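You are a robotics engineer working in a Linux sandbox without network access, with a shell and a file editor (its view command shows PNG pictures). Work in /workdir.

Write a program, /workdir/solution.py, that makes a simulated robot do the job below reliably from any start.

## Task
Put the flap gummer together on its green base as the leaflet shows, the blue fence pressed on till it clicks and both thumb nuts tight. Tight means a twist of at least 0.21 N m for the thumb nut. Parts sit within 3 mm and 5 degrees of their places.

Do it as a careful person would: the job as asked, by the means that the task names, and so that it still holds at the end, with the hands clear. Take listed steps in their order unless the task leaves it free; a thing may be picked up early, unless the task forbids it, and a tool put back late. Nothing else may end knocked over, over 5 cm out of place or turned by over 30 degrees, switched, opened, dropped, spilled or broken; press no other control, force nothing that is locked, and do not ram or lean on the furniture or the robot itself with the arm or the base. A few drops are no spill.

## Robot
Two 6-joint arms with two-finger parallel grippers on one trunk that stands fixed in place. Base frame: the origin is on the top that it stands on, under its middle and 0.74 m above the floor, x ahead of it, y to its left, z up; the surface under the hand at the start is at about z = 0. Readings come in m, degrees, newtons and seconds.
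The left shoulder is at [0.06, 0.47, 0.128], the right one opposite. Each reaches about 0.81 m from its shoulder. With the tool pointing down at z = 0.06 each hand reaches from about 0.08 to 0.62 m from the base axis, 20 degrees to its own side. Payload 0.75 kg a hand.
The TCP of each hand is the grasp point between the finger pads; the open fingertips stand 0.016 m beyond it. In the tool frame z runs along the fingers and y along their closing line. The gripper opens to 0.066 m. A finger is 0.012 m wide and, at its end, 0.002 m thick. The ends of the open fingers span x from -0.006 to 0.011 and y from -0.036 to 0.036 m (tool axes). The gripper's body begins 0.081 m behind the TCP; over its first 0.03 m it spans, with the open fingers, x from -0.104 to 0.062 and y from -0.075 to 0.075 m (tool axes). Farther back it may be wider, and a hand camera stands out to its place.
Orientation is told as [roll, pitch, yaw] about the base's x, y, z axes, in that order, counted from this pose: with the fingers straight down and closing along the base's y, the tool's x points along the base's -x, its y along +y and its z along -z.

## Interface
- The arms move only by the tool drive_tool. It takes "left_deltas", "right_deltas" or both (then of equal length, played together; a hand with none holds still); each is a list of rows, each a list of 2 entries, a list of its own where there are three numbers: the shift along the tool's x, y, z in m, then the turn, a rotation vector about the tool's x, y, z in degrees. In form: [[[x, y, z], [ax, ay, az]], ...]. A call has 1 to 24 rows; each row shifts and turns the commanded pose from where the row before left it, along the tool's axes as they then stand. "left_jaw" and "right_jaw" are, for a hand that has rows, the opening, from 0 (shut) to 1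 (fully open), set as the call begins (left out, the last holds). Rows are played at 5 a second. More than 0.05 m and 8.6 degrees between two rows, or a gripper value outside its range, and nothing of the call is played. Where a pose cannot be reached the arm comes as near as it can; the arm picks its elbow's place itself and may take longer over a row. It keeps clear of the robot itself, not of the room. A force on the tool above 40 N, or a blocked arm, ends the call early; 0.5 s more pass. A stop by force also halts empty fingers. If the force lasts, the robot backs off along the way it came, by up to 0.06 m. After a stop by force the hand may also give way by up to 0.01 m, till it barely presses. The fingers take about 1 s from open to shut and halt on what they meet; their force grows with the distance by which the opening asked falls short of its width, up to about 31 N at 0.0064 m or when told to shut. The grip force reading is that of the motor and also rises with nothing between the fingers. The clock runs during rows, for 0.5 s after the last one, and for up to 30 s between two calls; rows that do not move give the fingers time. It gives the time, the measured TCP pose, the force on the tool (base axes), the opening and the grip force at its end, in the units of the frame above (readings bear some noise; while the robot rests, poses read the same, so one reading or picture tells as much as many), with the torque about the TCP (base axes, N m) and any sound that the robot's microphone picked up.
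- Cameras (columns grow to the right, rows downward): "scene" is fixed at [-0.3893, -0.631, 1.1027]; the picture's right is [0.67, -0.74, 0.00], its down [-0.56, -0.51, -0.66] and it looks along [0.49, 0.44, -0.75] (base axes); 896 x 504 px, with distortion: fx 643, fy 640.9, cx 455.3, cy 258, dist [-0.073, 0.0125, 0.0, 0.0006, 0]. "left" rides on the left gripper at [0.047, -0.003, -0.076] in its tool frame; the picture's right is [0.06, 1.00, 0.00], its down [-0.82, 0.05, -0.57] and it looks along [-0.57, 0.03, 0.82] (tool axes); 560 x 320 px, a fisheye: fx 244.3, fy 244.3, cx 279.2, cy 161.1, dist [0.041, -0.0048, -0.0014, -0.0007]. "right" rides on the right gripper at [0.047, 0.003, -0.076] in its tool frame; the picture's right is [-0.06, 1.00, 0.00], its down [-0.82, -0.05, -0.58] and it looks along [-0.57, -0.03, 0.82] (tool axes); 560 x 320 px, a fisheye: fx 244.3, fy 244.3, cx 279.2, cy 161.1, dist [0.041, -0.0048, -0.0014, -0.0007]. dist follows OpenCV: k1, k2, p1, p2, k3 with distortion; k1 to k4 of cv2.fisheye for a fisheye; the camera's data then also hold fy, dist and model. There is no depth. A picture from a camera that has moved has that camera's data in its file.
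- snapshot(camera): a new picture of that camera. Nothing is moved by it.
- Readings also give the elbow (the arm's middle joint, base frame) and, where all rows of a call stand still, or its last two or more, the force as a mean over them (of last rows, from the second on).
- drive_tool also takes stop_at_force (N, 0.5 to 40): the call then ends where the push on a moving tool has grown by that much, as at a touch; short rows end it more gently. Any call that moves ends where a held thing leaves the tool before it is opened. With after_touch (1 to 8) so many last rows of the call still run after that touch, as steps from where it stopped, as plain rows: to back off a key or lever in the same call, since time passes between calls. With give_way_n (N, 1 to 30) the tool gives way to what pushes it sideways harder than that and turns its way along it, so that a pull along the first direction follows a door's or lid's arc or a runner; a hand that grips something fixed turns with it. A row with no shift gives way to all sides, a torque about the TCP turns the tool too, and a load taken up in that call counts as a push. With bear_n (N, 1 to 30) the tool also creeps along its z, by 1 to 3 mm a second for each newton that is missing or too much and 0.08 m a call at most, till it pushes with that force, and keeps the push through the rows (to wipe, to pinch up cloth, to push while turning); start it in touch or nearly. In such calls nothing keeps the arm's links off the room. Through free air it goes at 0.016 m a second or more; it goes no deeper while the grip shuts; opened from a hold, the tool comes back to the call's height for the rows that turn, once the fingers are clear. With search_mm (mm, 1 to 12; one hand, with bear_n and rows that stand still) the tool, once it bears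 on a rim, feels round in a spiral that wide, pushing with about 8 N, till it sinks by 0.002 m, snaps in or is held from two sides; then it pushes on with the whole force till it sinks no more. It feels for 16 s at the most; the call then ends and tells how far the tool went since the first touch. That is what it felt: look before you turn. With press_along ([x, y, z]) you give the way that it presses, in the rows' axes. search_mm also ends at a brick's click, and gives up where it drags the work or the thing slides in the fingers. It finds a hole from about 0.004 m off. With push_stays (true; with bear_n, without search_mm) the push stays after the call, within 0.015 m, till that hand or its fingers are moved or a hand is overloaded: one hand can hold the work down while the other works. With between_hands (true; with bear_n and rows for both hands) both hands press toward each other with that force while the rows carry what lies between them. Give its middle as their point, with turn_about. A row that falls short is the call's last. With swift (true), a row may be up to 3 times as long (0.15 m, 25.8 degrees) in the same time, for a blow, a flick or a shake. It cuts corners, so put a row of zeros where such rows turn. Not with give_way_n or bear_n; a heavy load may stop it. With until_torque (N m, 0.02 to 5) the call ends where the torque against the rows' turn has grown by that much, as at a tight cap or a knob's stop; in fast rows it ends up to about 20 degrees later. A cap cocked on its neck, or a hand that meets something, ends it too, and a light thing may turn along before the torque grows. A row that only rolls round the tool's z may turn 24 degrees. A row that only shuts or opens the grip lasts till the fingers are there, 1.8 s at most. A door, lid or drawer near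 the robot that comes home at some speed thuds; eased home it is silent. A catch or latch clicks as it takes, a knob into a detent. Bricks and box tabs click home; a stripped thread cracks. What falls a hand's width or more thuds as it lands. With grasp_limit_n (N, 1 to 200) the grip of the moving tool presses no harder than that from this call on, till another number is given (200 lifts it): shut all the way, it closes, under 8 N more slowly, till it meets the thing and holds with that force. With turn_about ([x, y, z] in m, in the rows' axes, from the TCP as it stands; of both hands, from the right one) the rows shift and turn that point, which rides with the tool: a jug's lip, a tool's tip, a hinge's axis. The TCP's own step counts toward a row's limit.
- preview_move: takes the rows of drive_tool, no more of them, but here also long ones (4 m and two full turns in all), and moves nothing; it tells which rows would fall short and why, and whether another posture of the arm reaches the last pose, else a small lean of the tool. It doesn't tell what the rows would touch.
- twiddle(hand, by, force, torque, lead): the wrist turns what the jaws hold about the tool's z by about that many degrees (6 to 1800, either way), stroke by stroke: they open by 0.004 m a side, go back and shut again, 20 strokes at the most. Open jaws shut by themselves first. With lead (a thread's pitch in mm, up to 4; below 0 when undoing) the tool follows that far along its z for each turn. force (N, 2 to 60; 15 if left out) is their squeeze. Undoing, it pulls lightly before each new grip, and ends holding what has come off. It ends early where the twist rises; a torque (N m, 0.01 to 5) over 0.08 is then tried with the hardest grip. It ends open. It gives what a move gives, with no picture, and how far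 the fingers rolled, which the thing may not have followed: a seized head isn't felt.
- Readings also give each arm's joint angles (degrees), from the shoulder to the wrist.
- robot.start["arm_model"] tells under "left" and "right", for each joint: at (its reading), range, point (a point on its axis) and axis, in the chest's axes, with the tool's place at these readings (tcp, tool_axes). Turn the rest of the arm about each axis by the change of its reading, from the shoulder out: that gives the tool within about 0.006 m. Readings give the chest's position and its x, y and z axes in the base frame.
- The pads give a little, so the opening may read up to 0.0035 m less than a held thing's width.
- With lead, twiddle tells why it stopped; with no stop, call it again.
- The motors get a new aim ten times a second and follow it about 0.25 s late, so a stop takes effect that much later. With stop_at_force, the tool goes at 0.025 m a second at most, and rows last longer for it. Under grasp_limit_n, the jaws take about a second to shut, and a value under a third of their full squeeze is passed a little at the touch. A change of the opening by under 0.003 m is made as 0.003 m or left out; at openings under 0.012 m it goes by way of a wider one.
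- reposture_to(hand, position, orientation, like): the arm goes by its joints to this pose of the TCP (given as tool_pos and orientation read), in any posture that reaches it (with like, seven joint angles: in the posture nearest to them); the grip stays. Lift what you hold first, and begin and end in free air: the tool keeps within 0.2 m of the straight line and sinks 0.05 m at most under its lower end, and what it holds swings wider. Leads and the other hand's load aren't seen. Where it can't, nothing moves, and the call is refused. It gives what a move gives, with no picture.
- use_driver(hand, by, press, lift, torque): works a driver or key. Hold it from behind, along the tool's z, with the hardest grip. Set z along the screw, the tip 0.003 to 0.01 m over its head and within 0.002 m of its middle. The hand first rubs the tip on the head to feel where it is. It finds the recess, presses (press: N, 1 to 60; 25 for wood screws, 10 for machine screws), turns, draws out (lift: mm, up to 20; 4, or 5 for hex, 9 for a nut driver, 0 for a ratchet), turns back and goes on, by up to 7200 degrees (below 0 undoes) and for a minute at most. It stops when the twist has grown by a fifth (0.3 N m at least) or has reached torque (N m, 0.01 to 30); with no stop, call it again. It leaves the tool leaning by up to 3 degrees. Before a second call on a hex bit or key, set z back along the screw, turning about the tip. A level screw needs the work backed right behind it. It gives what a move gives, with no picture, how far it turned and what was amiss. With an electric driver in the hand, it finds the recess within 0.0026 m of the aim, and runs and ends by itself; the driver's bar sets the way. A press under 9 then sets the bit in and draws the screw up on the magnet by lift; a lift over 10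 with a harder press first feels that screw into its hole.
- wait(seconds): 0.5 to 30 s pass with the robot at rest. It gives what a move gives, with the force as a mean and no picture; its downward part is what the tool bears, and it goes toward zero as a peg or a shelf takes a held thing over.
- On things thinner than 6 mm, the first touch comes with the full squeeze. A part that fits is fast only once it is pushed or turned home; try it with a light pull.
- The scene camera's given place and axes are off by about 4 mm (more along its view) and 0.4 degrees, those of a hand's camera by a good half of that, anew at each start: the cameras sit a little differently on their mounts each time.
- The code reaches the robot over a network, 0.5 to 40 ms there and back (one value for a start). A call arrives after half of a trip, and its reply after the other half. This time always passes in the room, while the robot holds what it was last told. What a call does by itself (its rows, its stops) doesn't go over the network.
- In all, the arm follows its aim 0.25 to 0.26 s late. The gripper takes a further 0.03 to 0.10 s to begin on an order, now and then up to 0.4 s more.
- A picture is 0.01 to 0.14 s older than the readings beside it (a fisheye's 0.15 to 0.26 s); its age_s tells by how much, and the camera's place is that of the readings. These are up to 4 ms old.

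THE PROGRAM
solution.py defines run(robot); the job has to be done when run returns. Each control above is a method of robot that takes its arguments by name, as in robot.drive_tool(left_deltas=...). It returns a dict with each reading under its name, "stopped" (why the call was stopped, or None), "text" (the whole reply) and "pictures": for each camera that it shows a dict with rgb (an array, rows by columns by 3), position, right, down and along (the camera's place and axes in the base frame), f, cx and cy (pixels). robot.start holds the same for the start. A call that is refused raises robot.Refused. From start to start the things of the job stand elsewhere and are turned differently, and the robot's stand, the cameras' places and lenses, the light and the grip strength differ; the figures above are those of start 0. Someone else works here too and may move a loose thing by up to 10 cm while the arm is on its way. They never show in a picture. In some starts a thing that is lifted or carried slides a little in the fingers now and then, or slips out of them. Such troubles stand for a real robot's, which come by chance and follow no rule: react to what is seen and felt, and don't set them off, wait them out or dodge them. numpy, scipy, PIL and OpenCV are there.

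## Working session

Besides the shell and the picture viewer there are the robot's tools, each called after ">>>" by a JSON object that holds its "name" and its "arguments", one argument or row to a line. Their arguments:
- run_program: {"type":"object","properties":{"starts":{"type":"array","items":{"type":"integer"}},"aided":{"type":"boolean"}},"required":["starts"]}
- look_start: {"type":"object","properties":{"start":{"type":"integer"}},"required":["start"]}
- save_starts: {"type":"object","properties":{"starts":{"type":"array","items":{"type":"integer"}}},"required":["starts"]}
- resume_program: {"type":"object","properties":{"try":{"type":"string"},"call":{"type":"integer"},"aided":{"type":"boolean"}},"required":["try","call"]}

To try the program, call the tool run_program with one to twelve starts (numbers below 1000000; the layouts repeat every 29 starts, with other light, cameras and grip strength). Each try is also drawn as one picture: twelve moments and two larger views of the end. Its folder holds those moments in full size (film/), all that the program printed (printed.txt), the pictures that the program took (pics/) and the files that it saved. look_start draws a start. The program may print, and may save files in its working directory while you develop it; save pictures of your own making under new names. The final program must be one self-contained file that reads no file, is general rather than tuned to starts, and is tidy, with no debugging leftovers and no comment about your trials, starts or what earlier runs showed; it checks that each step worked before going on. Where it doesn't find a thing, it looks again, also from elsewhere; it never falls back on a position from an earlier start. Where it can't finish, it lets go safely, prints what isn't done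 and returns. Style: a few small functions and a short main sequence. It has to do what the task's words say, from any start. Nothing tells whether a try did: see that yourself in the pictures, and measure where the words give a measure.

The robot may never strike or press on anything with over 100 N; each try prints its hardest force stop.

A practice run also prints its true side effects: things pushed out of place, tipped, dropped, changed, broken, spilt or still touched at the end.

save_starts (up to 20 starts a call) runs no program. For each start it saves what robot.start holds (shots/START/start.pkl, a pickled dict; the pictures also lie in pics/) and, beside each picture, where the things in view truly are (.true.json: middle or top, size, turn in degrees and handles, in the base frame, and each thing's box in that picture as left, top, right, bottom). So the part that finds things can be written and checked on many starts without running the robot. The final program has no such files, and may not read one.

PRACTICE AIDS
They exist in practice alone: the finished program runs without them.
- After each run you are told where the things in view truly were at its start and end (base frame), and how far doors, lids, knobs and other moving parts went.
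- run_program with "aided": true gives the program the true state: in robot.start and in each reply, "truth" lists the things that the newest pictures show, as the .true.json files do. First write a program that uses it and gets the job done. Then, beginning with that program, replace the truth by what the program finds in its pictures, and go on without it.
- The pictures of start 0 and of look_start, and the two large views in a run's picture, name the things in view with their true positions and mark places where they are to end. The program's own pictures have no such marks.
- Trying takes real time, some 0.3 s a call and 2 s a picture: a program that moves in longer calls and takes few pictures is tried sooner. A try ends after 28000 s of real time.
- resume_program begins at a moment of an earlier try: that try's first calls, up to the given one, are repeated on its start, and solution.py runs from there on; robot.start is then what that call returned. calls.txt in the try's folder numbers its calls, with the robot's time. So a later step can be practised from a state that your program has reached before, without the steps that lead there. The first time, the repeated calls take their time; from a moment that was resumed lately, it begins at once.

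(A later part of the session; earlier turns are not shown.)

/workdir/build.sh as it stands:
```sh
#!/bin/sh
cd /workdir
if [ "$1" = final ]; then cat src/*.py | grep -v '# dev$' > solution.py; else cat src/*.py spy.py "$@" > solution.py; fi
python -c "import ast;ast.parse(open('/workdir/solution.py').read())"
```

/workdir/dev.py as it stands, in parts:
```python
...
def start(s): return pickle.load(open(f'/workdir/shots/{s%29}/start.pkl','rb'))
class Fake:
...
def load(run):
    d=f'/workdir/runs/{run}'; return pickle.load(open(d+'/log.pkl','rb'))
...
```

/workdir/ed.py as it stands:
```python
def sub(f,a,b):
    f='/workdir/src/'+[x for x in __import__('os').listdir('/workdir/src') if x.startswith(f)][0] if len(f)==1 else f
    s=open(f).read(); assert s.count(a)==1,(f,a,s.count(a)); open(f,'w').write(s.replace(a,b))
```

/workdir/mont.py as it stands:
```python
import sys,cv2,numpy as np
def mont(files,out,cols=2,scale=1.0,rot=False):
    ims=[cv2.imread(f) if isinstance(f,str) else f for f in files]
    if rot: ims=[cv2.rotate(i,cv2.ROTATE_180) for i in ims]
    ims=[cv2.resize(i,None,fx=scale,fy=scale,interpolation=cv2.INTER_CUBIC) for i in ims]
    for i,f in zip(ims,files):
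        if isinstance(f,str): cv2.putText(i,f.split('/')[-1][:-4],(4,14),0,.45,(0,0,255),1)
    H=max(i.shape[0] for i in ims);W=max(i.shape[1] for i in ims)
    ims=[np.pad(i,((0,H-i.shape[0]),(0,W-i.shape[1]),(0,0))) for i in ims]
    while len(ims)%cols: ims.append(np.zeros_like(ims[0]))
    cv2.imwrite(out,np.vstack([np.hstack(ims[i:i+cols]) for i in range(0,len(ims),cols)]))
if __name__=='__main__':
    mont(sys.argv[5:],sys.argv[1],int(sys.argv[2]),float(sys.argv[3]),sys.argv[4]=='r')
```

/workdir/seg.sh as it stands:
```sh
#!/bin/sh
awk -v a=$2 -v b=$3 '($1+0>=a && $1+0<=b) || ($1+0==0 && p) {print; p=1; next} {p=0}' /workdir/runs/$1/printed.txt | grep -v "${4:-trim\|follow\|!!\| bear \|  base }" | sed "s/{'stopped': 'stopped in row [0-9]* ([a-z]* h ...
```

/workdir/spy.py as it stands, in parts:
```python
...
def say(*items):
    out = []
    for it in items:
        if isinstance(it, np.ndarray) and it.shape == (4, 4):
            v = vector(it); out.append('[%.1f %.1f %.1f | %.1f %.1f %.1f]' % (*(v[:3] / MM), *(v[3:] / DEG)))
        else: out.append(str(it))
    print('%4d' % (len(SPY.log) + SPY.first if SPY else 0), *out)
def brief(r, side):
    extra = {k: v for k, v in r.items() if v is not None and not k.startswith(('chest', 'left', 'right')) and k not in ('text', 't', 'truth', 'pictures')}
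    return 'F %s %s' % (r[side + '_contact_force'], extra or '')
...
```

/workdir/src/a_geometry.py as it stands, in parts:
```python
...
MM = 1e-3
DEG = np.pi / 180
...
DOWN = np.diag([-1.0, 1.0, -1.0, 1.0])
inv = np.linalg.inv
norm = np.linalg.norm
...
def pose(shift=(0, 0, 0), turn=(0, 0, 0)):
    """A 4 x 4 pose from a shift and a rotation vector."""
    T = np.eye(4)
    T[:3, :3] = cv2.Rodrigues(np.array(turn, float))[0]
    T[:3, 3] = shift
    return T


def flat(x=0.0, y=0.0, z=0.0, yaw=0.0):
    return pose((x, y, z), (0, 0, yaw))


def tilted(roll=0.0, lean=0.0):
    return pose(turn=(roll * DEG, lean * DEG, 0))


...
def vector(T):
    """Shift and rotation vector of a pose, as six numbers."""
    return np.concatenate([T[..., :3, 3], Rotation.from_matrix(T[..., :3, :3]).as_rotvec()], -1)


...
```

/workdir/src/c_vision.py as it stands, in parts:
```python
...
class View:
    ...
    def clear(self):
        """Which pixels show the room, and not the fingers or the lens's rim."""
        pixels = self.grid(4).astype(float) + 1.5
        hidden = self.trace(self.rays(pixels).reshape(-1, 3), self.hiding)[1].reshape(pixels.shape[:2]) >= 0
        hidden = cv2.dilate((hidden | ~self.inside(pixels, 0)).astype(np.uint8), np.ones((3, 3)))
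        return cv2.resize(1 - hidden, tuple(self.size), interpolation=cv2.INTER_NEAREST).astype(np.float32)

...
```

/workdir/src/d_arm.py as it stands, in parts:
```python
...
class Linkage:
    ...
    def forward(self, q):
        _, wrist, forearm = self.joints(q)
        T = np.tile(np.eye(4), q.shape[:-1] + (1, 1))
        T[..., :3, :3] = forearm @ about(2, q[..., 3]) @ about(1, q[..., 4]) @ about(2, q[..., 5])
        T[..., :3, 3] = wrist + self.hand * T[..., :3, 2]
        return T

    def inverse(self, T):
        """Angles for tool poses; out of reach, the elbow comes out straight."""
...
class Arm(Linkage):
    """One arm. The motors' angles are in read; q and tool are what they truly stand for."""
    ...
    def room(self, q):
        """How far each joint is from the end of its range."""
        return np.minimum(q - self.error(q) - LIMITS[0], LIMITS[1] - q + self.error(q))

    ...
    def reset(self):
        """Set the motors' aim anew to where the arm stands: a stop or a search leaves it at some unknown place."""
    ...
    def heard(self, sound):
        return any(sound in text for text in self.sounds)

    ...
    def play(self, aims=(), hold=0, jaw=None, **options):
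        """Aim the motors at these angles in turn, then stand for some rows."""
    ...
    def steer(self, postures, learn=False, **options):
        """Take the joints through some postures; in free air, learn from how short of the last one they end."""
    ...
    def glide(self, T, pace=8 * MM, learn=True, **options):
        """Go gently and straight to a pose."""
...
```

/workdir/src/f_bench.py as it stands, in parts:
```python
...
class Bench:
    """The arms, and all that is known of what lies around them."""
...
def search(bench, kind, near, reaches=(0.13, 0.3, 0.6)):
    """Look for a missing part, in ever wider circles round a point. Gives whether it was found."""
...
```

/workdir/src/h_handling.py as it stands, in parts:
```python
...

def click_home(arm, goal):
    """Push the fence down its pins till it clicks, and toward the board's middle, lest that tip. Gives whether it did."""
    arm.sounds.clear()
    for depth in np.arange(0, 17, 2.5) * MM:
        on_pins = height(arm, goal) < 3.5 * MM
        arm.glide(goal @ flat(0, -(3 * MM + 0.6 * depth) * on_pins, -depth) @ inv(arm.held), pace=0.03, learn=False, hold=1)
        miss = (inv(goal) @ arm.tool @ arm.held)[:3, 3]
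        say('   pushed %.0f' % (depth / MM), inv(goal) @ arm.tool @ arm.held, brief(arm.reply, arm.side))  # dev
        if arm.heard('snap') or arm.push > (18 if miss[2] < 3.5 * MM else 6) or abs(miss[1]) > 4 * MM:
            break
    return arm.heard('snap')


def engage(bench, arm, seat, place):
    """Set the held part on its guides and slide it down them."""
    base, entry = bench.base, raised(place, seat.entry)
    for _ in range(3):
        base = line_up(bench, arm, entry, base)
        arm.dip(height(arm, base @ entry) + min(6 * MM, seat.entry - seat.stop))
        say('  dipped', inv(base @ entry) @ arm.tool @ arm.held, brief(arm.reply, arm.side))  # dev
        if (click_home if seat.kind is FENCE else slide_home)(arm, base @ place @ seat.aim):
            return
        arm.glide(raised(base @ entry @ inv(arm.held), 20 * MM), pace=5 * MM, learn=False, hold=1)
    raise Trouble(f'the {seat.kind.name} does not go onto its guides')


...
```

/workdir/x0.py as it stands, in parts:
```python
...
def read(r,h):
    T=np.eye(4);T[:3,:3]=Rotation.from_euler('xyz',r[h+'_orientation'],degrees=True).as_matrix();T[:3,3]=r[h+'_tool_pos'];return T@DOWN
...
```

```bash
cd /workdir && python - <<'E'
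from ed import sub
import re
s=open('src/h_handling.py').read()
a=s.index('def click_home'); b=s.index('def engage')
s=s[:a]+'''def click_home(arm, goal):
    """Push the fence down its pins till it clicks; where the board tips outward under it, push back. Gives whether it did."""
    arm.sounds.clear()
    for depth in np.arange(0, 17, 2.5) * MM:
        _, aside, above = (inv(goal) @ arm.tool @ arm.held)[:3, 3]
        if arm.heard('snap') or arm.push > (16 if above < 3.5 * MM else 6) or abs(aside) > 4 * MM:
            break
        arm.glide(goal @ flat(0, -0.7 * MM - max(aside, 0), -depth) @ inv(arm.held), pace=0.03, learn=False, hold=1)
        say('   pushed %.0f' % (depth / MM), inv(goal) @ arm.tool @ arm.held, brief(arm.reply, arm.side))  # dev
    arm.steer([arm.q], hold=1)
    return arm.heard('snap')


'''+s[b:]
open('src/h_handling.py','w').write(s)
E
cat simplan.out | tail -5 | cut -c1-260; grep -rh "robot's body" runs/*/printed.txt | cut -c1-150 | sort | uniq -c | sort -rn | head; grep -l "preview_move" runs/*/calls.txt; ./seg.sh 025_start24 440 560 "trim\|  base " | cut -c1-200
```

```text
21 43s e pan/l block/l block/r gum/l board/l board/l fence/r* fence/l block/r* block/l block/r*(-9,20°,w56) block/r rub/l g cap/l g cap/r e bar/l b nut/r* b nut/l b nut/r* b nut/r
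22 51s e pan/l*(-18,0°,w2) e pan/l block/l block/l gum/l board/l board/l fence/r* fence/l block/l(-3,20°,w18) block/r* block/l rub/l g cap/l g cap/l(-5,20°,w18) e bar/l b nut/r* b nut/l b nut/l*(-10,27°,w30) b nut/l
23 46s e pan/l block/l(-5,27°,w18) block/r gum/l*(-9,30°,w36) gum/l board/l board/l fence/r block/r*(-6,20°,w18) block/l block/r rub/l g cap/r* g cap/l g cap/r e bar/l b nut/r* b nut/l b nut/r*(-6,20°,w30) b nut/r
24 48s rub/l* e pan/l block/l block/r gum/l board/l board/l fence/r* fence/l block/r* block/l block/r rub/l g cap/l g cap/r e bar/l b nut/r* b nut/l b nut/r
25 45s e pan/l block/l(-3,20°,w18) block/r gum/l board/l board/l fence/r* fence/l block/l(-5,20°,w18) block/l*(-9,20°,w56) block/r rub/l g cap/r* g cap/l g cap/r(-5,20°,w18) e bar/l b nut/l* b nut/l b nut/r
      2 the right arm stopped: row 5 (row 5: the arm would meet the robot's body; short by 0.006 m and 0.0 degrees)
      2 the right arm stopped: row 4 (row 4: the arm would meet the robot's body; short by 0.006 m and 0.0 degrees)
      1 {'stopped': None, 'text': "left hand would fall short: row 5, 6, 7, 8, 9, 10, 11 (row 5: the arm would meet the robot's body; short by 0.005 m and 1.0
      1 the right arm stopped: row 4 (row 4: the arm would meet the robot's body; short by 0.007 m and 0.0 degrees)
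      1 the right arm stopped: row 4 (row 4: the arm would meet the robot's body; short by 0.003 m and 0.0 degrees)
      1 the right arm stopped: row 2 (row 2: the arm would meet the robot's body; short by 0.003 m and 0.0 degrees)
      1 the right arm stopped: row 16 (row 16: the arm would meet the robot's body; short by 0.023 m and 6.0 degrees)
runs/009_start0/calls.txt
runs/011_start0/calls.txt
runs/021_start0/calls.txt
 498 MOVE bearing block right score -3.8 relay grip [20.0 0.0 41.1 | 0.0 6.0 0.0] from [359.7 -108.6 0.7 | 0.0 0.0 69.7] to [167.0 -46.9 0.0 | 0.0 0.0 6.3]
 501    follow 0.74 0.82 136 [4.9 -3.7 0.8 | -0.0 0.2 -0.4]
 503    follow 0.78 0.82 188 [-1.1 0.3 0.1 | -0.0 0.3 0.3]
 505    follow 0.79 0.81 227 [0.0 0.6 0.1 | 0.2 0.0 -0.1]
 506    grasp miss [-0.1 0.3 -0.2 | 0.2 -0.5 0.2]
 507    width 17.3 [-0.1 0.0 -0.8 | 0.0 -0.6 0.0]
 509    held 0.71 200 [-0.2 0.0 -0.9 | 0.2 -0.7 0.1]
 512    held 0.68 193 [-0.2 -0.1 -1.0 | 0.1 -0.6 -0.1]
 514    lowered -1 [-0.4 -0.7 0.1 | -0.0 0.0 -0.1] F [0.2, 1.7, 8.9] 
 516    opened [0.2 0.0 -0.1 | -0.0 0.0 0.1] 0.1
 518 MOVE bearing block left score -0.2 seat grip [14.1 0.0 41.7 | 9.4 0.0 179.8] from [166.7 -47.7 1.5 | 0.0 0.0 6.2] to [319.2 119.3 48.5 | 0.0 0.0 -0.7]
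 524    follow 0.91 0.66 144 [-1.3 0.9 -1.9 | -0.1 -0.3 0.1]
 526    follow 0.88 0.60 174 [-0.4 0.3 -0.1 | -0.1 -0.1 0.3]
 528    follow 0.88 0.49 200 [-0.5 0.1 -0.5 | -0.1 0.1 -0.2]
 529    grasp miss [0.1 0.7 1.2 | -0.5 0.2 0.3]
 530    width 17.3 [0.1 0.0 -0.5 | -0.0 0.2 0.0]
 532    held 0.74 155 [-0.1 0.1 -0.7 | -0.0 -0.1 -0.3]
 535    held 0.73 151 [0.1 0.1 -1.1 | -0.1 0.0 -0.3]
 535   over entry [1.3 0.7 25.5 | 0.0 -0.4 0.5]
 537    held 0.76 156 [0.2 0.1 -1.1 | -0.1 0.0 -0.4]
 537   over entry [0.5 0.3 5.3 | -0.1 -0.3 -0.1]
 538   dipped [-0.0 0.2 -5.8 | 1.1 0.7 -0.2] F [-1.9, 1.7, 0.2] 
 539    lowered 63 [-1.0 -1.7 63.8 | -0.1 -0.1 -0.0] F [3.2, -5.2, 0.4] 
 540    lowered 51 [-1.4 -1.7 49.8 | -0.3 0.1 -0.3] F [0.4, -0.9, 2.1] 
 541    lowered 39 [-0.6 -2.2 37.8 | -0.2 -0.0 0.1] F [0.6, -2.2, 2.5] 
 542    lowered 27 [-0.4 -2.0 26.9 | -0.2 -0.1 -0.1] F [-0.2, -2.1, 2.3] 
 543    lowered 15 [-0.3 -2.4 14.8 | -0.3 -0.1 -0.2] F [0.9, -3.1, 2.7] 
 544    lowered 3 [-0.3 -2.3 3.2 | -0.3 -0.1 -0.2] F [-0.7, -2.1, 2.4] 
 545    lowered -1 [-0.3 -2.2 -0.2 | -0.2 -0.0 -0.2] F [0.3, -0.6, 3.4] 
 546    lowered -4 [-0.2 -2.2 -0.4 | -0.2 -0.0 -0.2] F [1.1, -2.3, 9.8] 
 548    opened [-0.1 0.0 -0.1 | 0.1 -0.0 0.0] 0.0
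 551   check base 0.81 part 0.90 0.40 93 [1.0 0.5 0.8 | -0.2 -0.5 0.2]
no bearing block is to be seen
no bearing block is to be seen
no bearing block is to be seen
no bearing block is to be seen
```

```bash
cd /workdir && python ins.py 025_start24 | cut -c1-170; python tl.py 025_start24 "bearing block" | head -5; cat tl.py; grep -n "bearing block" runs/025_start24/printed.txt | head -8
```

```text
== 025_start24
100 rubb l -7.0 relay v-1.5
123 pan l -2.0 seat ^ ^ ^ d(0.5,0.3) v0.4 | base 0.79 part 1.00 0.91 112 [-0.7 -0.2 0.3 | 0.0 -0.8 0.2]
151 bloc l -1.7 seat ^ ^ d(-0.5,-0.7) v0.3 | base 0.84 part 0.75 0.68 72 [-0.8 -0.1 -0.2 | 0.0 0.2 -0.3]
188 bloc r -1.7 seat ^ ^ d(0.0,0.5) v94.5 S c(0.3,0.8,53.5) v0.1 | base 0.73 part 0.80 0.70 92 [0.1 0.3 1.4 | 0.2 1.3 -0.2]
225 gumm l -0.0 seat ^ ^ d(-0.7,-0.2) v0.2 | base 0.85 part 0.87 0.93 59 [0.1 0.3 -0.2 | 0.1 0.2 0.1]
254 feed l -0.1 seat ^ ^ d(0.6,0.5) v-0.4 | base 0.81 part 0.96 0.91 256 [-0.8 -0.6 -0.3 | -0.3 -0.1 -0.1]
279 deli l -0.0 seat ^ ^ d(-0.5,-0.5) v-0.2 | base 0.84 part 0.99 0.98 224 [-0.0 -0.4 -0.2 | 0.2 0.3 -0.2]
306 fenc r -4.9 relay v-0.4
331 fenc l -0.6 seat ^ ^ d(-0.2,-0.4) <snap> | base 0.77 part 1.00 0.95 134 [-0.0 0.1 -0.8 | 0.3 -0.3 0.1]
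367 bloc r -3.9 relay v0.4
390 bloc l -0.2 seat
   *** the left arm stopped: stopped in row 6 (left hand): the held thing left the tool; the commanded pose is now th
498 bloc r -3.8 relay v0.1
518 bloc l -0.2 seat ^ ^ d(-0.0,0.2) v-0.4 | base 0.81 part 0.90 0.40 93 [1.0 0.5 0.8 | -0.2 -0.5 0.2]
   *** no bearing block is to be seen
   *** no bearing block is to be seen
   *** no bearing block is to be seen
   *** no bearing block is to be seen
1004 bloc l -4.7 seat
   *** the bearing block is not where it was
   *** no bearing block is to be seen
   *** giving up on the bearing block; not done: fill bearing block, fill rubber roller, fill bearing cap, fill beari
   *** cpu 143 calls 1194
1 reposture_to (168, 29, 18, -15.0, 0) (359, -102, 18, -20.0, 0) (386, -316, 18, 159.0, 0) (480, -182, 18, -173.0, 0)
162 drive_tool (167, 31, 78, -15.0, 1) (359, -102, 18, -20.0, 0) (386, -316, 18, 159.0, 0) (480, -182, 18, -173.0, 0)
165 drive_tool (268, 95, 189, 161.0, 17) (359, -102, 18, -20.0, 0) (386, -316, 18, 159.0, 0) (480, -182, 18, -173.0, 0)
166 drive_tool (313, 120, 173, 90.0, 1) (359, -102, 18, -20.0, 0) (386, -316, 18, 159.0, 0) (480, -182, 18, -173.0, 0)
168 drive_tool (311, 122, 153, 90.0, 0) (359, -102, 18, -20.0, 0) (386, -316, 18, 159.0, 0) (480, -182, 18, -173.0, 0)
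"""tl.py RUN name [from to]: timeline of the truth of things with that name, when it changes"""
import sys,pickle
st,log=pickle.load(open(f'/workdir/runs/{sys.argv[1]}/log.pkl','rb')); last=None
lo,hi=(int(sys.argv[3]),int(sys.argv[4])) if len(sys.argv)>3 else (0,1e9)
for n,(name,kw,r) in enumerate(log,1):
    if isinstance(r,dict) and r.get('truth') and lo<=n<=hi:
        now=sorted((*[round(c*1000) for c in t['centre']],t['yaw'],t.get('tilt')) for t in r['truth'] if any(w in t['name'] for w in sys.argv[2].split(',')))
        if now and now!=last: print(n,name,*now); last=now
10: 100 bearing block [385.2 -321.2 0.8 | 0.0 0.0 67.9]
11: 100 bearing block [359.7 -108.6 0.7 | 0.0 0.0 69.7]
12: 100 bearing block [172.3 28.6 1.1 | 0.0 0.0 73.7]
13: 100 bearing block [482.1 -189.4 1.3 | 0.0 0.0 95.9]
57: 151 MOVE bearing block left score -1.7 seat grip [5.8 0.0 41.0 | -20.4 -0.0 178.8] from [172.3 28.6 1.1 | 0.0 0.0 73.7] to [318.0 119.1 12.0 | 0.0 0.0 -0.6]
90: 188 MOVE bearing block right score -1.7 seat grip [5.8 0.0 41.0 | -20.4 -0.0 178.8] from [385.2 -321.2 0.8 | 0.0 0.0 67.9] to [316.7 -24.9 12.0 | 0.0 0.0 -0.6]
234: 367 MOVE bearing block right score -3.9 relay grip [20.0 0.0 41.1 | 0.0 6.0 0.0] from [482.1 -189.4 1.3 | 0.0 0.0 95.9] to [171.6 -23.5 0.0 | 0.0 0.0 4.2]
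246: 390 MOVE bearing block left score -0.2 seat grip [19.0 0.0 41.0 | 0.0 0.0 0.0] from [170.7 -23.0 1.9 | 0.0 0.0 4.1] to [319.2 119.3 48.5 | 0.0 0.0 -0.7]Exception ignored on flushing sys.stdout:
BrokenPipeError: [Errno 32] Broken pipe
```

View /workdir/runs/025_start24/film.png

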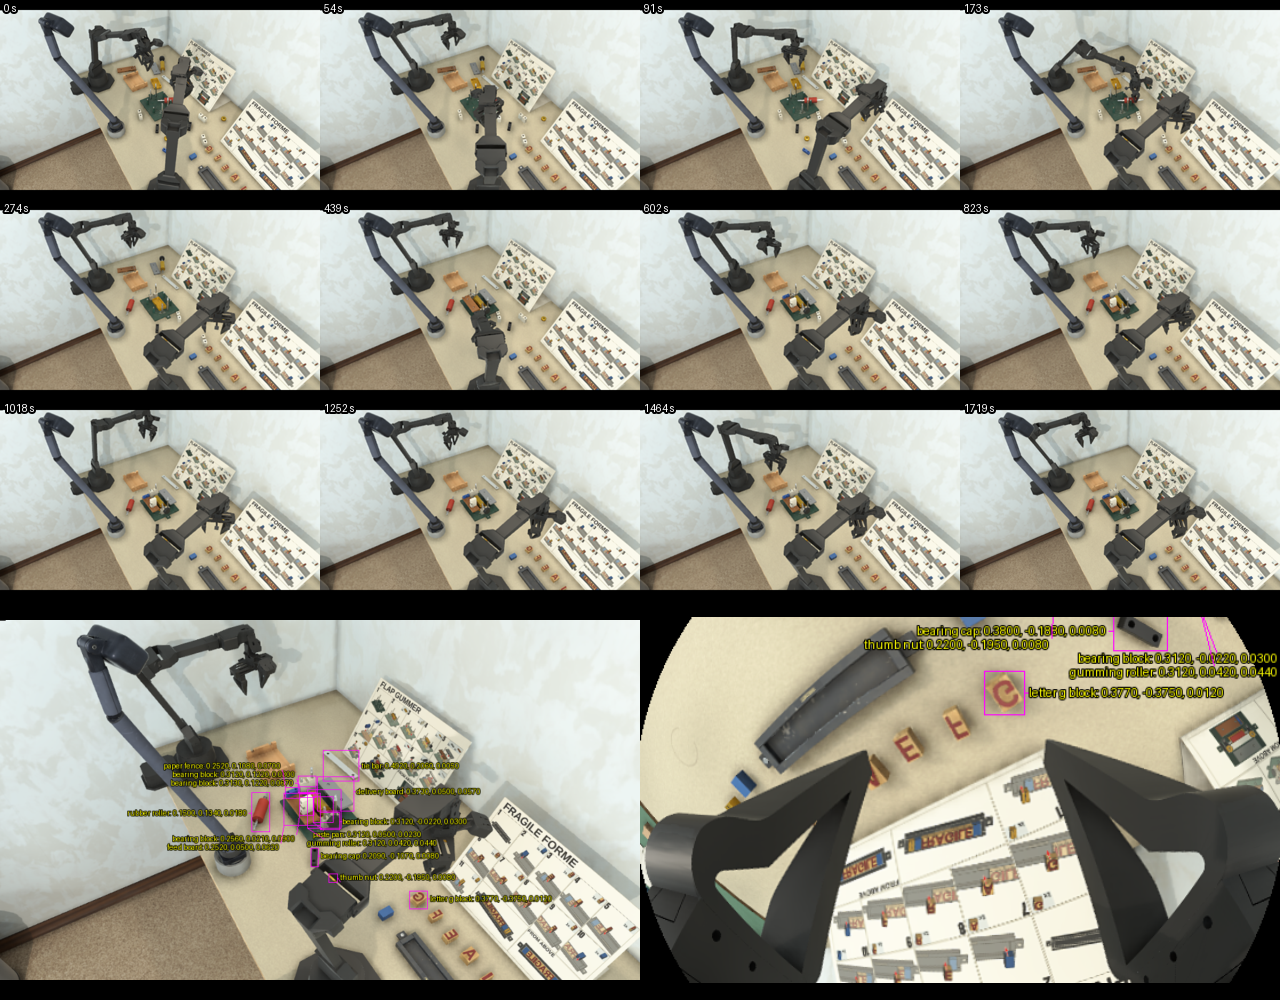

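```bash
cd /workdir && ./seg.sh 025_start24 390 420 "trim\|  base " | cut -c1-220; python tl.py 025_start24 "bearing block" 395 420; python - <<'E'
import pickle
st,log=pickle.load(open('/workdir/runs/025_start24/log.pkl','rb'))
for n in range(400,412):
    name,kw,r=log[n-1]
    print(n,name,len(kw.get('left_deltas',[])),r.get('left_tool_pos'),r.get('left_orientation'),r.get('left_width'),r.get('heard'))
print([t for t in log[-5][2]['truth'] if 'bearing block' in t['name']])
E
grep -h "left the tool" runs/*/printed.txt | wc -l;  grep -c "slipped out\|left the tool" runs/0[12]*/printed.txt | grep -v ":0"
```

```text
 390 MOVE bearing block left score -0.2 seat grip [19.0 0.0 41.0 | 0.0 0.0 0.0] from [170.7 -23.0 1.9 | 0.0 0.0 4.1] to [319.2 119.3 48.5 | 0.0 0.0 -0.7]
 395    follow 0.74 0.80 165 [-1.2 0.5 -1.1 | 0.0 0.0 0.6]
 397    follow 0.82 0.83 238 [-0.4 0.5 -0.6 | 0.1 0.2 -0.4]
 399    follow 0.77 0.76 239 [-0.4 -0.0 -0.0 | -0.0 0.1 0.1]
 401    grasp miss [-0.4 -0.4 -0.1 | 0.6 -0.2 0.1]
 402    width 17.4 [-0.7 0.0 -1.6 | 0.0 -0.3 0.0]
 404    held 0.70 206 [-0.3 -0.3 -1.9 | 0.1 -0.8 -0.7]
 406 !! drive_tool F [1.0, -0.5, 0.7] the held thing left the tool
the left arm stopped: stopped in row 6 (left hand): the held thing left the tool; the commanded pose is now the measured one
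395 snapshot (164, -22, 18, 95.0, 0) (312, -22, 30, 90.0, 0) (312, 122, 30, 90.0, 0) (359, -102, 18, -20.0, 0)
402 drive_tool (163, -20, 18, 97.0, 0) (312, -22, 30, 90.0, 0) (312, 122, 30, 90.0, 0) (359, -102, 18, -20.0, 0)
403 drive_tool (163, -19, 79, 97.0, 0) (312, -22, 30, 90.0, 0) (312, 122, 30, 90.0, 0) (359, -102, 18, -20.0, 0)
405 reposture_to (163, -19, 80, 97.0, 0) (312, -22, 30, 90.0, 0) (312, 122, 30, 90.0, 0) (359, -102, 18, -20.0, 0)
406 drive_tool (256, 21, 90, 92.0, 90) (312, -22, 30, 90.0, 0) (312, 122, 30, 90.0, 0) (359, -102, 18, -20.0, 0)
400 drive_tool 2 [0.1891, -0.0071, 0.0444] [3.4, 3.0, 7.6] 0.0358 None
401 drive_tool 1 [0.1892, -0.0072, 0.0431] [3.5, 3.0, 7.6] 0.0358 None
402 drive_tool 2 [0.1887, -0.0055, 0.0418] [4.1, 3.1, 7.6] 0.0174 None
403 drive_tool 6 [0.1883, -0.0048, 0.1027] [4.3, 3.3, 7.4] 0.0174 None
404 snapshot 0 None None None None
405 reposture_to 0 [0.1881, -0.005, 0.1035] [4.1, 3.3, 7.4] 0.0174 None
406 drive_tool 8 [0.3102, 0.093, 0.1935] [1.5, 4.5, 2.6] 0.0 None
407 reposture_to 0 [0.31, 0.0934, 0.1936] [1.6, 4.5, 2.6] 0.0 None
408 drive_tool 2 [0.3096, 0.0931, 0.1937] [1.5, 4.7, 2.5] 0.03 None
409 drive_tool 0 [0.3096, 0.093, 0.1938] [1.5, 4.7, 2.5] 0.03 None
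410 reposture_to 0 [0.3097, 0.093, 0.1939] [1.5, 4.6, 2.5] 0.03 None
411 drive_tool 18 [0.421, 0.2821, 0.2332] [3.3, -2.2, 133.9] 0.066 None
[{'name': 'bearing block', 'centre': [0.312, -0.022, 0.03], 'size': [0.018, 0.056, 0.036], 'yaw': 90.0, 'tilt': 0, 'foot_top_z': [0.012, 0.049]}, {'name': 'bearing block', 'centre': [0.313, 0.122, 0.067], 'size': [0.018, 0.056, 0.036], 'yaw': -90.0, 'tilt': 0, 'foot_top_z': [0.049, 0.085]}, {'name': 'bearing block', 'centre': [0.312, 0.122, 0.03], 'size': [0.018, 0.056, 0.036], 'yaw': 90.0, 'tilt': 0, 'foot_top_z': [0.012, 0.049]}, {'name': 'bearing block', 'centre': [0.256, 0.021, 0.09], 'size': [0.018, 0.056, 0.036], 'yaw': 92.0, 'tilt': 90, 'foot_top_z': [0.062, 0.118]}]
24
runs/016_start12/printed.txt:4
runs/017_start1/printed.txt:2
runs/017_start22/printed.txt:4
runs/020_start5/printed.txt:2
runs/023_start15/printed.txt:2
runs/025_start21/printed.txt:2
runs/025_start23/printed.txt:2
runs/025_start24/printed.txt:2
runs/025_start25/printed.txt:4
```

```bash
cd /workdir && cat > slips.py <<'E'
import sys,pickle,glob,re,numpy as np
for d in sorted(glob.glob('runs/*/printed.txt')):
    if d.split('/')[1]<(sys.argv[1] if len(sys.argv)>1 else '0'): continue
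    txt=open(d).read()
    if 'left the tool' not in txt and 'slipped out' not in txt: continue
    st,log=pickle.load(open(d.replace('printed.txt','log.pkl'),'rb'))
    L=txt.split('\n'); first=int(L[0].split()[0]) if 'base [' not in txt[:3000] and 'offsets' not in txt else 0
    for i,l in enumerate(L):
        if '!!' in l and 'left the tool' in l:
            n=int(l.split()[0]); mv=[x for x in L[:i] if 'MOVE' in x][-1]; w=int([x for x in L[:i] if ' width ' in x][-1].split()[0])
            if n>len(log): continue
            name=re.search(r'MOVE (.*?) (left|right)',mv); side=name[2]; name=name[1]
            r=log[n-1][2]; r0=log[w-1][2]
            def near(r,p): 
                t=[t for t in r.get('truth') or [] if t['name']==name]
                return min(t,key=lambda t:np.linalg.norm(np.array(t['centre'][:2])-p[:2])) if t else None
            p=np.array(r[side+'_tool_pos']); 
            before=[t['centre'] for t in r0['truth'] if t['name']==name]
            after=[t for t in log[min(n+4,len(log)-1)][2]['truth'] if t['name']==name and min(np.linalg.norm(np.array(t['centre'])-b) for b in before)>0.002]
            print(d.split('/')[1],n,name,'dt %.1f'%(r['t']-r0['t']),'calls',n-w,'from',r0[side+'_tool_pos'],'tool',p,[(t['centre'],t['tilt']) for t in after], r.get('heard'))
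E
python slips.py
```

```text
016_start12 102 bearing block dt 2.0 calls 1 from [0.4173, -0.0924, 0.0403] tool [ 0.4178 -0.0926  0.0867] [] None
016_start12 402 bearing block dt 2.0 calls 1 from [0.2214, -0.1859, 0.0395] tool [ 0.2206 -0.1867  0.0974] [([0.217, -0.194, 0.018], 0)] None
017_start1 573 thumb nut dt 5.7 calls 3 from [0.1194, -0.1054, 0.0271] tool [ 0.2162 -0.0608  0.0788] [([0.219, -0.048, 0.008], 0)] None
017_start22 121 bearing block dt 1.7 calls 1 from [0.1151, 0.2067, 0.0363] tool [0.1173 0.2068 0.0957] [([0.1, 0.173, 0.018], 0)] None
017_start22 265 feed board dt 4.3 calls 3 from [0.4024, 0.5584, 0.0201] tool [0.394  0.3417 0.1695] [([0.392, 0.386, 0.01], 0)] None
020_start5 68 paste pan dt 1.9 calls 1 from [0.1375, 0.2843, 0.0284] tool [0.1369 0.2838 0.0913] [([0.127, 0.287, 0.011], 0)] None
023_start15 584 tie bar dt 4.2 calls 3 from [0.4672, 0.1518, 0.016] tool [0.4165 0.1515 0.1637] [([0.453, 0.162, 0.005], 0)] None
025_start21 471 rubber roller dt 1.6 calls 1 from [0.6055, 0.4306, 0.0255] tool [0.6051 0.4307 0.0764] [([0.623, 0.428, 0.018], 55)] None
025_start23 234 gumming roller dt 1.5 calls 1 from [0.3146, 0.2266, 0.0308] tool [0.3129 0.2271 0.0798] [([0.313, 0.228, 0.019], 23)] None
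025_start24 406 bearing block dt 4.9 calls 4 from [0.1887, -0.0055, 0.0418] tool [0.3102 0.093  0.1935] [([0.256, 0.021, 0.09], 90)] None
025_start25 109 paste pan dt 1.7 calls 1 from [0.4325, 0.2483, 0.0297] tool [0.433  0.2486 0.0899] [([0.435, 0.238, 0.011], 0)] None
025_start25 367 bearing block dt 1.9 calls 1 from [0.4398, 0.0232, 0.0458] tool [0.4402 0.0227 0.091 ] [([0.455, 0.034, 0.018], 0)] None
```

```bash
cd /workdir && grep -h "would fall short\|preview" runs/009_start0/printed.txt runs/011_start0/printed.txt | cut -c1-700 | head -12; python - <<'E'
import pickle,numpy as np
st=pickle.load(open('shots/0/start.pkl','rb'))
for k,v in st['arm_model']['left'].items(): print(k,np.round(v,3).tolist())
E
ls *.py | tr '\n' ' '
```

```text
{'stopped': None, 'text': "left hand would fall short: row 5, 6, 7, 8, 9, 10, 11 (row 5: the arm would meet the robot's body; short by 0.005 m and 1.0 degrees; no clear posture reaches the last pose from here)", 'left hand would fall short': "row 5, 6, 7, 8, 9, 10, 11 (row 5: the arm would meet the robot's body; short by 0.005 m and 1.0 degrees; no clear posture reaches the last pose from here)", 'truth': [{'name': 'paste pan', 'centre': [0.393, 0.221, 0.011], 'size': [0.1, 0.052, 0.022], 'yaw': -101.0, 'tilt': 0, 'foot_top_z': [0.0, 0.022]}, {'name': 'bearing block', 'centre': [0.193, -0.211, 0.018], 'size': [0.018, 0.056, 0.036], 'yaw': -76.0, 'tilt': 0, 'foot_top_z': [0.0, 0.037]}, {'name
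at [53.3, 27.5, 0.0, 43.36, 0.05, 110.51, 52.88]
range [[-175.0, 175.0], [-104.0, 70.0], [0.0, 0.0], [2.0, 178.0], [-175.0, 175.0], [-105.0, 126.0], [-175.0, 175.0]]
point [[0.06, 0.47, -0.048], [0.06, 0.47, 0.0], [0.06, 0.47, 0.0], [0.174, 0.317, 0.239], [0.287, 0.165, 0.304], [0.344, 0.089, 0.337], [0.342, 0.091, 0.232]]
axis [[0.0, 0.0, -1.0], [0.802, 0.598, 0.0], [0.0, 0.0, 0.0], [0.802, 0.598, 0.0], [-0.565, 0.758, -0.328], [0.802, 0.597, -0.001], [0.015, -0.019, 1.0]]
cal0.py cal1.py dev.py diag.py ed.py geo0.py heldshow.py heldtest.py ins.py jl.py lag.py lag2.py leadfit.py lib0.py mont.py nutfit.py nutfit2.py nutfit3.py nutlog.py reg.py resume.py show.py simplan.py slips.py solution.py spy.py state.py t.py t1.py tl.py waytest.py waytest2.py why.py x0.py x1.py x2.py x3.py x4.py x5.py xnut.py Traceback (most recent call last):
  File "<stdin>", line 3, in <module>
    return _wrapfunc(a, 'round', decimals=decimals, out=out)
    return _wrapit(obj, method, *args, **kwds)
    result = getattr(arr, method)(*args, **kwds)
numpy._core._exceptions._UFuncOutputCastingError: Cannot cast ufunc 'multiply' output from dtype('float64') to dtype('bool') with casting rule 'same_kind'
```

View /workdir/runs/025_start23/film.png

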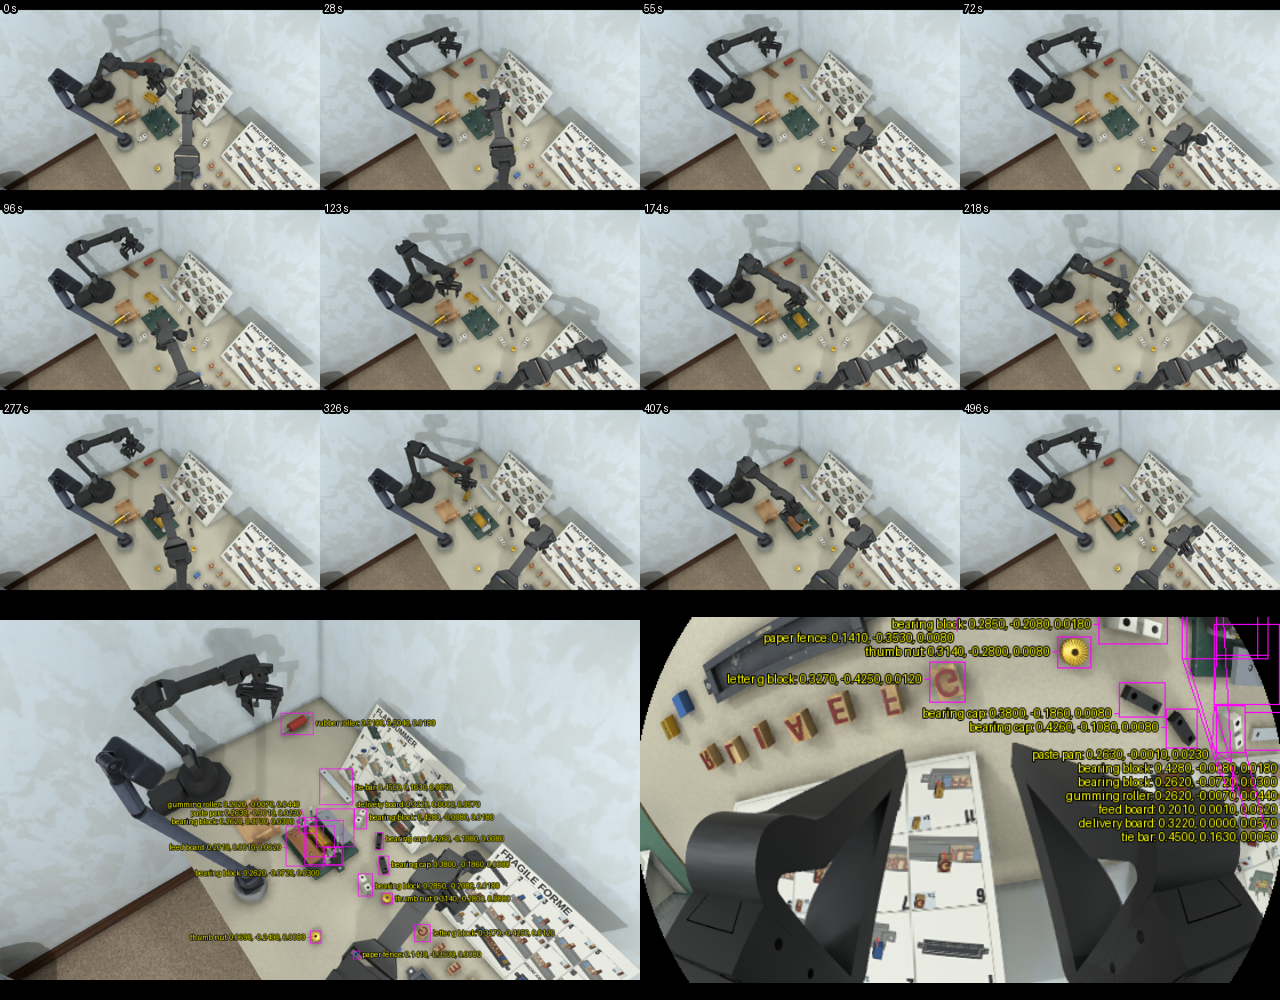

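```bash
cd /workdir && cat > x6.py <<'E'
import re
def _rows(poses):
    return [[d[:3].tolist(), (d[3:] / DEG).tolist()] for d in (vector(inv(a) @ b) for a, b in zip(poses, poses[1:]))]
def run(robot):
    out=[]; rng=np.random.default_rng(1)
    for side in ('left','right'):
        arm=Arm(robot,side); sg=np.sign(arm.shoulder[1])
        other=Arm(robot,'right' if side=='left' else 'left')
        g=other.inverse(flat(0.33,0.87*other.shoulder[1],0.25)@DOWN); other.reset(); other.play([g],hold=1)
        g=arm.inverse(flat(*arm.shoulder[:2],0.25,-sg*0.5)@flat(0.3)@DOWN); arm.reset(); arm.play([g],hold=1)
        q0=arm.command
        def ask(qs,tag):
            P=arm.forward(np.array([q0,*qs]))
            try: r=robot.preview_move(**{side+'_deltas':_rows(P)}); t=r['text']
            except robot.Refused as e: t='REF %s'%e
            out.append((side,tag,np.array(qs),t))
        for way in (1,-1):
          for r in (0.2,0.3,0.42,0.55):
            for z in (0.03,0.12,0.25):
              for roll in (0,120):
                qs=[arm.inverse(flat(*arm.shoulder[:2],z,-sg*way*s*DEG)@flat(r,yaw=roll*DEG)@DOWN) for s in (0,25,50,*range(60,140,5))]
                ask(qs,('swivel',way,r,z,roll))
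        if side=='right':
          n=0
          while n<350:
            r,sw,z=rng.uniform(0.08,0.22),rng.uniform(-70,70),rng.uniform(0.0,0.02)
            a=rng.uniform(0,2*np.pi); lean=rng.uniform(0,45)*(rng.random()<0.75)
            T=flat(*arm.shoulder[:2],z,sw*DEG)@flat(r)@tilted(lean*np.cos(a),lean*np.sin(a))@flat(yaw=rng.uniform(-2.8,2.8))@DOWN
            radial=flat(yaw=sw*DEG)[:3,0]
            qs=arm.inverse(np.array([pose(radial*d)@T for d in np.linspace(0.14,0,15)]))
            if (arm.room(qs[0])<0).any() or (qs[:,4]>124*DEG).any() or abs(qs[:,3]).max()>85*DEG or abs(qs[:,5]).max()>170*DEG: continue
            n+=1
            ask([*np.linspace(q0,qs[0],6)[1:-1],*qs],('own',r,sw,z,lean))
    _pickle.dump(out,open('probe.pkl','wb'))
    for o in out[:6]: print(o[1],o[3])
E
./build.sh x6.py
```

```text
(no output)
```

>>> {"name": "run_program", "arguments": {
  "starts": [3],
  "aided": true
}}

```text
start 3: the program ran to its end; ended at 15 s after 454 calls; force stops 0; side effects: none; picture: runs/026_start3/film.png
truly, at the start (base frame, m): paste pan middle [0.431, 0.348, 0.011], turned -67.0 degrees; bearing block middle [0.368, -0.224, 0.018], turned 123.0 degrees; bearing block middle [0.307, -0.134, 0.018], turned 129.0 degrees; bearing block middle [0.369, 0.199, 0.018], turned -146.0 degrees; bearing block middle [0.368, -0.285, 0.018], turned 97.0 degrees; gumming roller middle [0.254, 0.321, 0.03], turned -91.0 degrees; rubber roller middle [0.305, 0.503, 0.018], turned -4.0 degrees; feed board middle [0.07, 0.273, 0.01], turned -94.0 degrees; delivery board middle [0.476, 0.543, 0.005], turned 35.0 degrees; bearing cap middle [0.218, -0.157, 0.008], turned 69.0 degrees; bearing cap middle [0.451, -0.166, 0.008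], turned 110.0 degrees; tie bar middle [0.599, 0.271, 0.005], turned -157.0 degrees; paper fence middle [0.118, -0.234, 0.008], turned -157.0 degrees; thumb nut middle [0.482, -0.092, 0.008], turned -122.0 degrees; thumb nut middle [0.467, 0.034, 0.008], turned -174.0 degrees; letter e block middle [0.377, -0.505, 0.012], turned -92.0 degrees
truly, at the end (base frame, m): paste pan middle [0.431, 0.348, 0.011], turned -67.0 degrees; bearing block middle [0.368, -0.224, 0.018], turned 123.0 degrees; bearing block middle [0.307, -0.134, 0.018], turned 129.0 degrees; bearing block middle [0.369, 0.199, 0.018], turned -146.0 degrees; bearing block middle [0.368, -0.285, 0.018], turned 97.0 degrees; gumming roller middle [0.254, 0.321, 0.03], turned -91.0 degrees; rubber roller middle [0.305, 0.503, 0.018], turned -4.0 degrees; feed board middle [0.07, 0.273, 0.01], turned -94.0 degrees; delivery board middle [0.476, 0.543, 0.005], turned 35.0 degrees; bearing cap middle [0.218, -0.157, 0.008], turned 69.0 degrees; bearing cap middle [0.451, -0.166, 0.008], turned 110.0 degrees; tie bar middle [0.599, 0.271, 0.005], turned -157.0 degrees; paper fence middle [0.118, -0.234, 0.008], turned -157.0 degrees; thumb nut middle [0.482, -0.092, 0.008], turned -122.0 degrees; thumb nut middle [0.467, 0.034, 0.008], turned -174.0 degrees; blue spacer middle [0.277, -0.365, 0.01], turned -89.0 degrees
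('swivel', 1, 0.2, 0.03, 0) left hand would fall short: row 8, 9, 10, 11, 12, 13, 14, 15, 16, 17, 18, 19 (row 8: the arm would meet the robot's body; short by 0.013 m and 4.0 degrees; no clear posture reaches the last pose from here)
('swivel', 1, 0.2, 0.03, 120) left hand would fall short: row 8, 9, 10, 11, 12, 13, 14, 15, 16, 17, 18, 19 (row 8: the arm would meet the robot's body; short by 0.011 m and 3.0 degrees; no clear posture reaches the last pose from here)
('swivel', 1, 0.2, 0.12, 0) left hand would fall short: row 8, 9, 10, 11, 12, 13, 14, 15, 16, 17, 18, 19 (row 8: the arm would meet the robot's body; short by 0.012 m and 3.0 degrees; no clear posture reaches the last pose from here)
('swivel', 1, 0.2, 0.12, 120) left hand would fall short: row 8, 9, 10, 11, 12, 13, 14, 15, 16, 17, 18, 19 (row 8: the arm would meet the robot's body; short by 0.011 m and 3.0 degrees; no clear posture reaches the last pose from here)
('swivel', 1, 0.2, 0.25, 0) left hand would fall short: row 8, 9, 10, 11, 12, 13, 14, 15, 16, 17, 18, 19 (row 8: the arm would meet the robot's body; short by 0.012 m and 3.0 degrees; no clear posture reaches the last pose from here)
('swivel', 1, 0.2, 0.25, 120) left hand would fall short: row 8, 9, 10, 11, 12, 13, 14, 15, 16, 17, 18, 19 (row 8: the arm would meet the robot's body; short by 0.011 m and 3.0 degrees; no clear posture reaches the last pose from here)
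```

```bash
cd /workdir && cat > t2.py <<'E'
from dev import *
import re,collections
out=pickle.load(open('runs/026_start3/probe.pkl','rb'))
b=Bench(Fake(start(3))); arms={a.side:a for a in b.arms}
def parse(t):
    m=re.search(r'\(row (\d+): (.*?); short by ([\d.]+) m and ([\d.]+)',t)
    return (int(m[1]),m[2],float(m[3]),float(m[4])) if m else None
if __name__=='__main__':
  for side,tag,qs,t in out:
    if tag[0]=='swivel' and tag[4]==0:
        p=parse(t)
        print(side,tag,(qs[5,1:3]/DEG).round(),p and (round(qs[p[0]-1,0]/DEG),p[1][:30],p[2],p[3]), t[:40] if not p else '')
  print(collections.Counter((parse(t) or [0,t[:50]])[1] for s,tag,qs,t in out if tag[0]=='own'))
E
python t2.py
```

```text
left ('swivel', 1, 0.2, 0.03, 0) [ -4. 137.] (-80, "the arm would meet the robot's", 0.013, 4.0) 
left ('swivel', 1, 0.2, 0.12, 0) [-15. 126.] (-80, "the arm would meet the robot's", 0.012, 3.0) 
left ('swivel', 1, 0.2, 0.25, 0) [-19. 103.] (-80, "the arm would meet the robot's", 0.012, 3.0) 
left ('swivel', 1, 0.3, 0.03, 0) [ 14. 117.] (-80, "the arm would meet the robot's", 0.018, 4.0) 
left ('swivel', 1, 0.3, 0.12, 0) [  4. 108.] (-80, "the arm would meet the robot's", 0.018, 3.0) 
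left ('swivel', 1, 0.3, 0.25, 0) [ 0. 87.] (-80, "the arm would meet the robot's", 0.018, 3.0) 
left ('swivel', 1, 0.42, 0.03, 0) [32. 89.] (-80, "the arm would meet the robot's", 0.022, 3.0) 
left ('swivel', 1, 0.42, 0.12, 0) [26. 81.] (-80, "the arm would meet the robot's", 0.026, 4.0) 
left ('swivel', 1, 0.42, 0.25, 0) [24. 58.] (-80, "the arm would meet the robot's", 0.026, 4.0) 
left ('swivel', 1, 0.55, 0.03, 0) [57. 45.] (-80, "the arm would meet the robot's", 0.032, 3.0) 
left ('swivel', 1, 0.55, 0.12, 0) [55. 32.] (-80, "the arm would meet the robot's", 0.032, 3.0) 
left ('swivel', 1, 0.55, 0.25, 0) [60.  0.] (-80, "the arm would meet the robot's", 0.035, 4.0) 
left ('swivel', -1, 0.2, 0.03, 0) [ -4. 137.] (70, "the arm would meet the robot's", 0.017, 5.0) 
left ('swivel', -1, 0.2, 0.12, 0) [-15. 126.] (70, "the arm would meet the robot's", 0.016, 4.0) 
left ('swivel', -1, 0.2, 0.25, 0) [-19. 103.] (70, "the arm would meet the robot's", 0.015, 4.0) 
left ('swivel', -1, 0.3, 0.03, 0) [ 14. 117.] (70, "the arm would meet the robot's", 0.025, 5.0) 
left ('swivel', -1, 0.3, 0.12, 0) [  4. 108.] (70, "the arm would meet the robot's", 0.023, 4.0) 
left ('swivel', -1, 0.3, 0.25, 0) [ 0. 87.] (70, "the arm would meet the robot's", 0.023, 4.0) 
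left ('swivel', -1, 0.42, 0.03, 0) [32. 89.] (70, "the arm would meet the robot's", 0.034, 5.0) 
left ('swivel', -1, 0.42, 0.12, 0) [26. 81.] (70, "the arm would meet the robot's", 0.037, 5.0) 
left ('swivel', -1, 0.42, 0.25, 0) [24. 58.] (70, "the arm would meet the robot's", 0.037, 5.0) 
left ('swivel', -1, 0.55, 0.03, 0) [57. 45.] (70, "the arm would meet the robot's", 0.041, 4.0) 
left ('swivel', -1, 0.55, 0.12, 0) [55. 32.] (70, "the arm would meet the robot's", 0.041, 4.0) 
left ('swivel', -1, 0.55, 0.25, 0) [60.  0.] (50, 'the arm is stretched', 0.009, 1.0) 
right ('swivel', 1, 0.2, 0.03, 0) [ -4. 137.] (80, "the arm would meet the robot's", 0.013, 4.0) 
right ('swivel', 1, 0.2, 0.12, 0) [-15. 126.] (80, "the arm would meet the robot's", 0.014, 4.0) 
right ('swivel', 1, 0.2, 0.25, 0) [-19. 103.] (80, "the arm would meet the robot's", 0.013, 3.0) 
right ('swivel', 1, 0.3, 0.03, 0) [ 14. 117.] (80, "the arm would meet the robot's", 0.019, 4.0) 
right ('swivel', 1, 0.3, 0.12, 0) [  4. 108.] (80, "the arm would meet the robot's", 0.018, 3.0) 
right ('swivel', 1, 0.3, 0.25, 0) [ 0. 87.] (80, "the arm would meet the robot's", 0.018, 3.0) 
right ('swivel', 1, 0.42, 0.03, 0) [32. 89.] (80, "the arm would meet the robot's", 0.022, 3.0) 
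right ('swivel', 1, 0.42, 0.12, 0) [26. 81.] (80, "the arm would meet the robot's", 0.026, 4.0) 
right ('swivel', 1, 0.42, 0.25, 0) [24. 58.] (80, "the arm would meet the robot's", 0.026, 4.0) 
right ('swivel', 1, 0.55, 0.03, 0) [57. 45.] (80, "the arm would meet the robot's", 0.031, 3.0) 
right ('swivel', 1, 0.55, 0.12, 0) [55. 32.] (80, "the arm would meet the robot's", 0.033, 3.0) 
right ('swivel', 1, 0.55, 0.25, 0) [60.  0.] (50, 'the arm is stretched', 0.007, 1.0) 
right ('swivel', -1, 0.2, 0.03, 0) [ -4. 137.] (-70, "the arm would meet the robot's", 0.016, 4.0) 
right ('swivel', -1, 0.2, 0.12, 0) [-15. 126.] (-70, "the arm would meet the robot's", 0.015, 4.0) 
right ('swivel', -1, 0.2, 0.25, 0) [-19. 103.] (-70, "the arm would meet the robot's", 0.014, 4.0) 
right ('swivel', -1, 0.3, 0.03, 0) [ 14. 117.] (-70, "the arm would meet the robot's", 0.024, 4.0) 
right ('swivel', -1, 0.3, 0.12, 0) [  4. 108.] (-70, "the arm would meet the robot's", 0.022, 4.0) 
right ('swivel', -1, 0.3, 0.25, 0) [ 0. 87.] (-70, "the arm would meet the robot's", 0.022, 4.0) 
right ('swivel', -1, 0.42, 0.03, 0) [32. 89.] (-70, "the arm would meet the robot's", 0.034, 5.0) 
right ('swivel', -1, 0.42, 0.12, 0) [26. 81.] (-70, "the arm would meet the robot's", 0.034, 5.0) 
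right ('swivel', -1, 0.42, 0.25, 0) [24. 58.] (-70, "the arm would meet the robot's", 0.034, 5.0) 
right ('swivel', -1, 0.55, 0.03, 0) [57. 45.] (-70, "the arm would meet the robot's", 0.043, 4.0) 
right ('swivel', -1, 0.55, 0.12, 0) [55. 32.] (-70, "the arm would meet the robot's", 0.041, 4.0) 
right ('swivel', -1, 0.55, 0.25, 0) [60.  0.] (-70, "the arm would meet the robot's", 0.043, 5.0) 
Counter({"the arm would meet the robot's body": 236, 'every row is in reach': 114})
```

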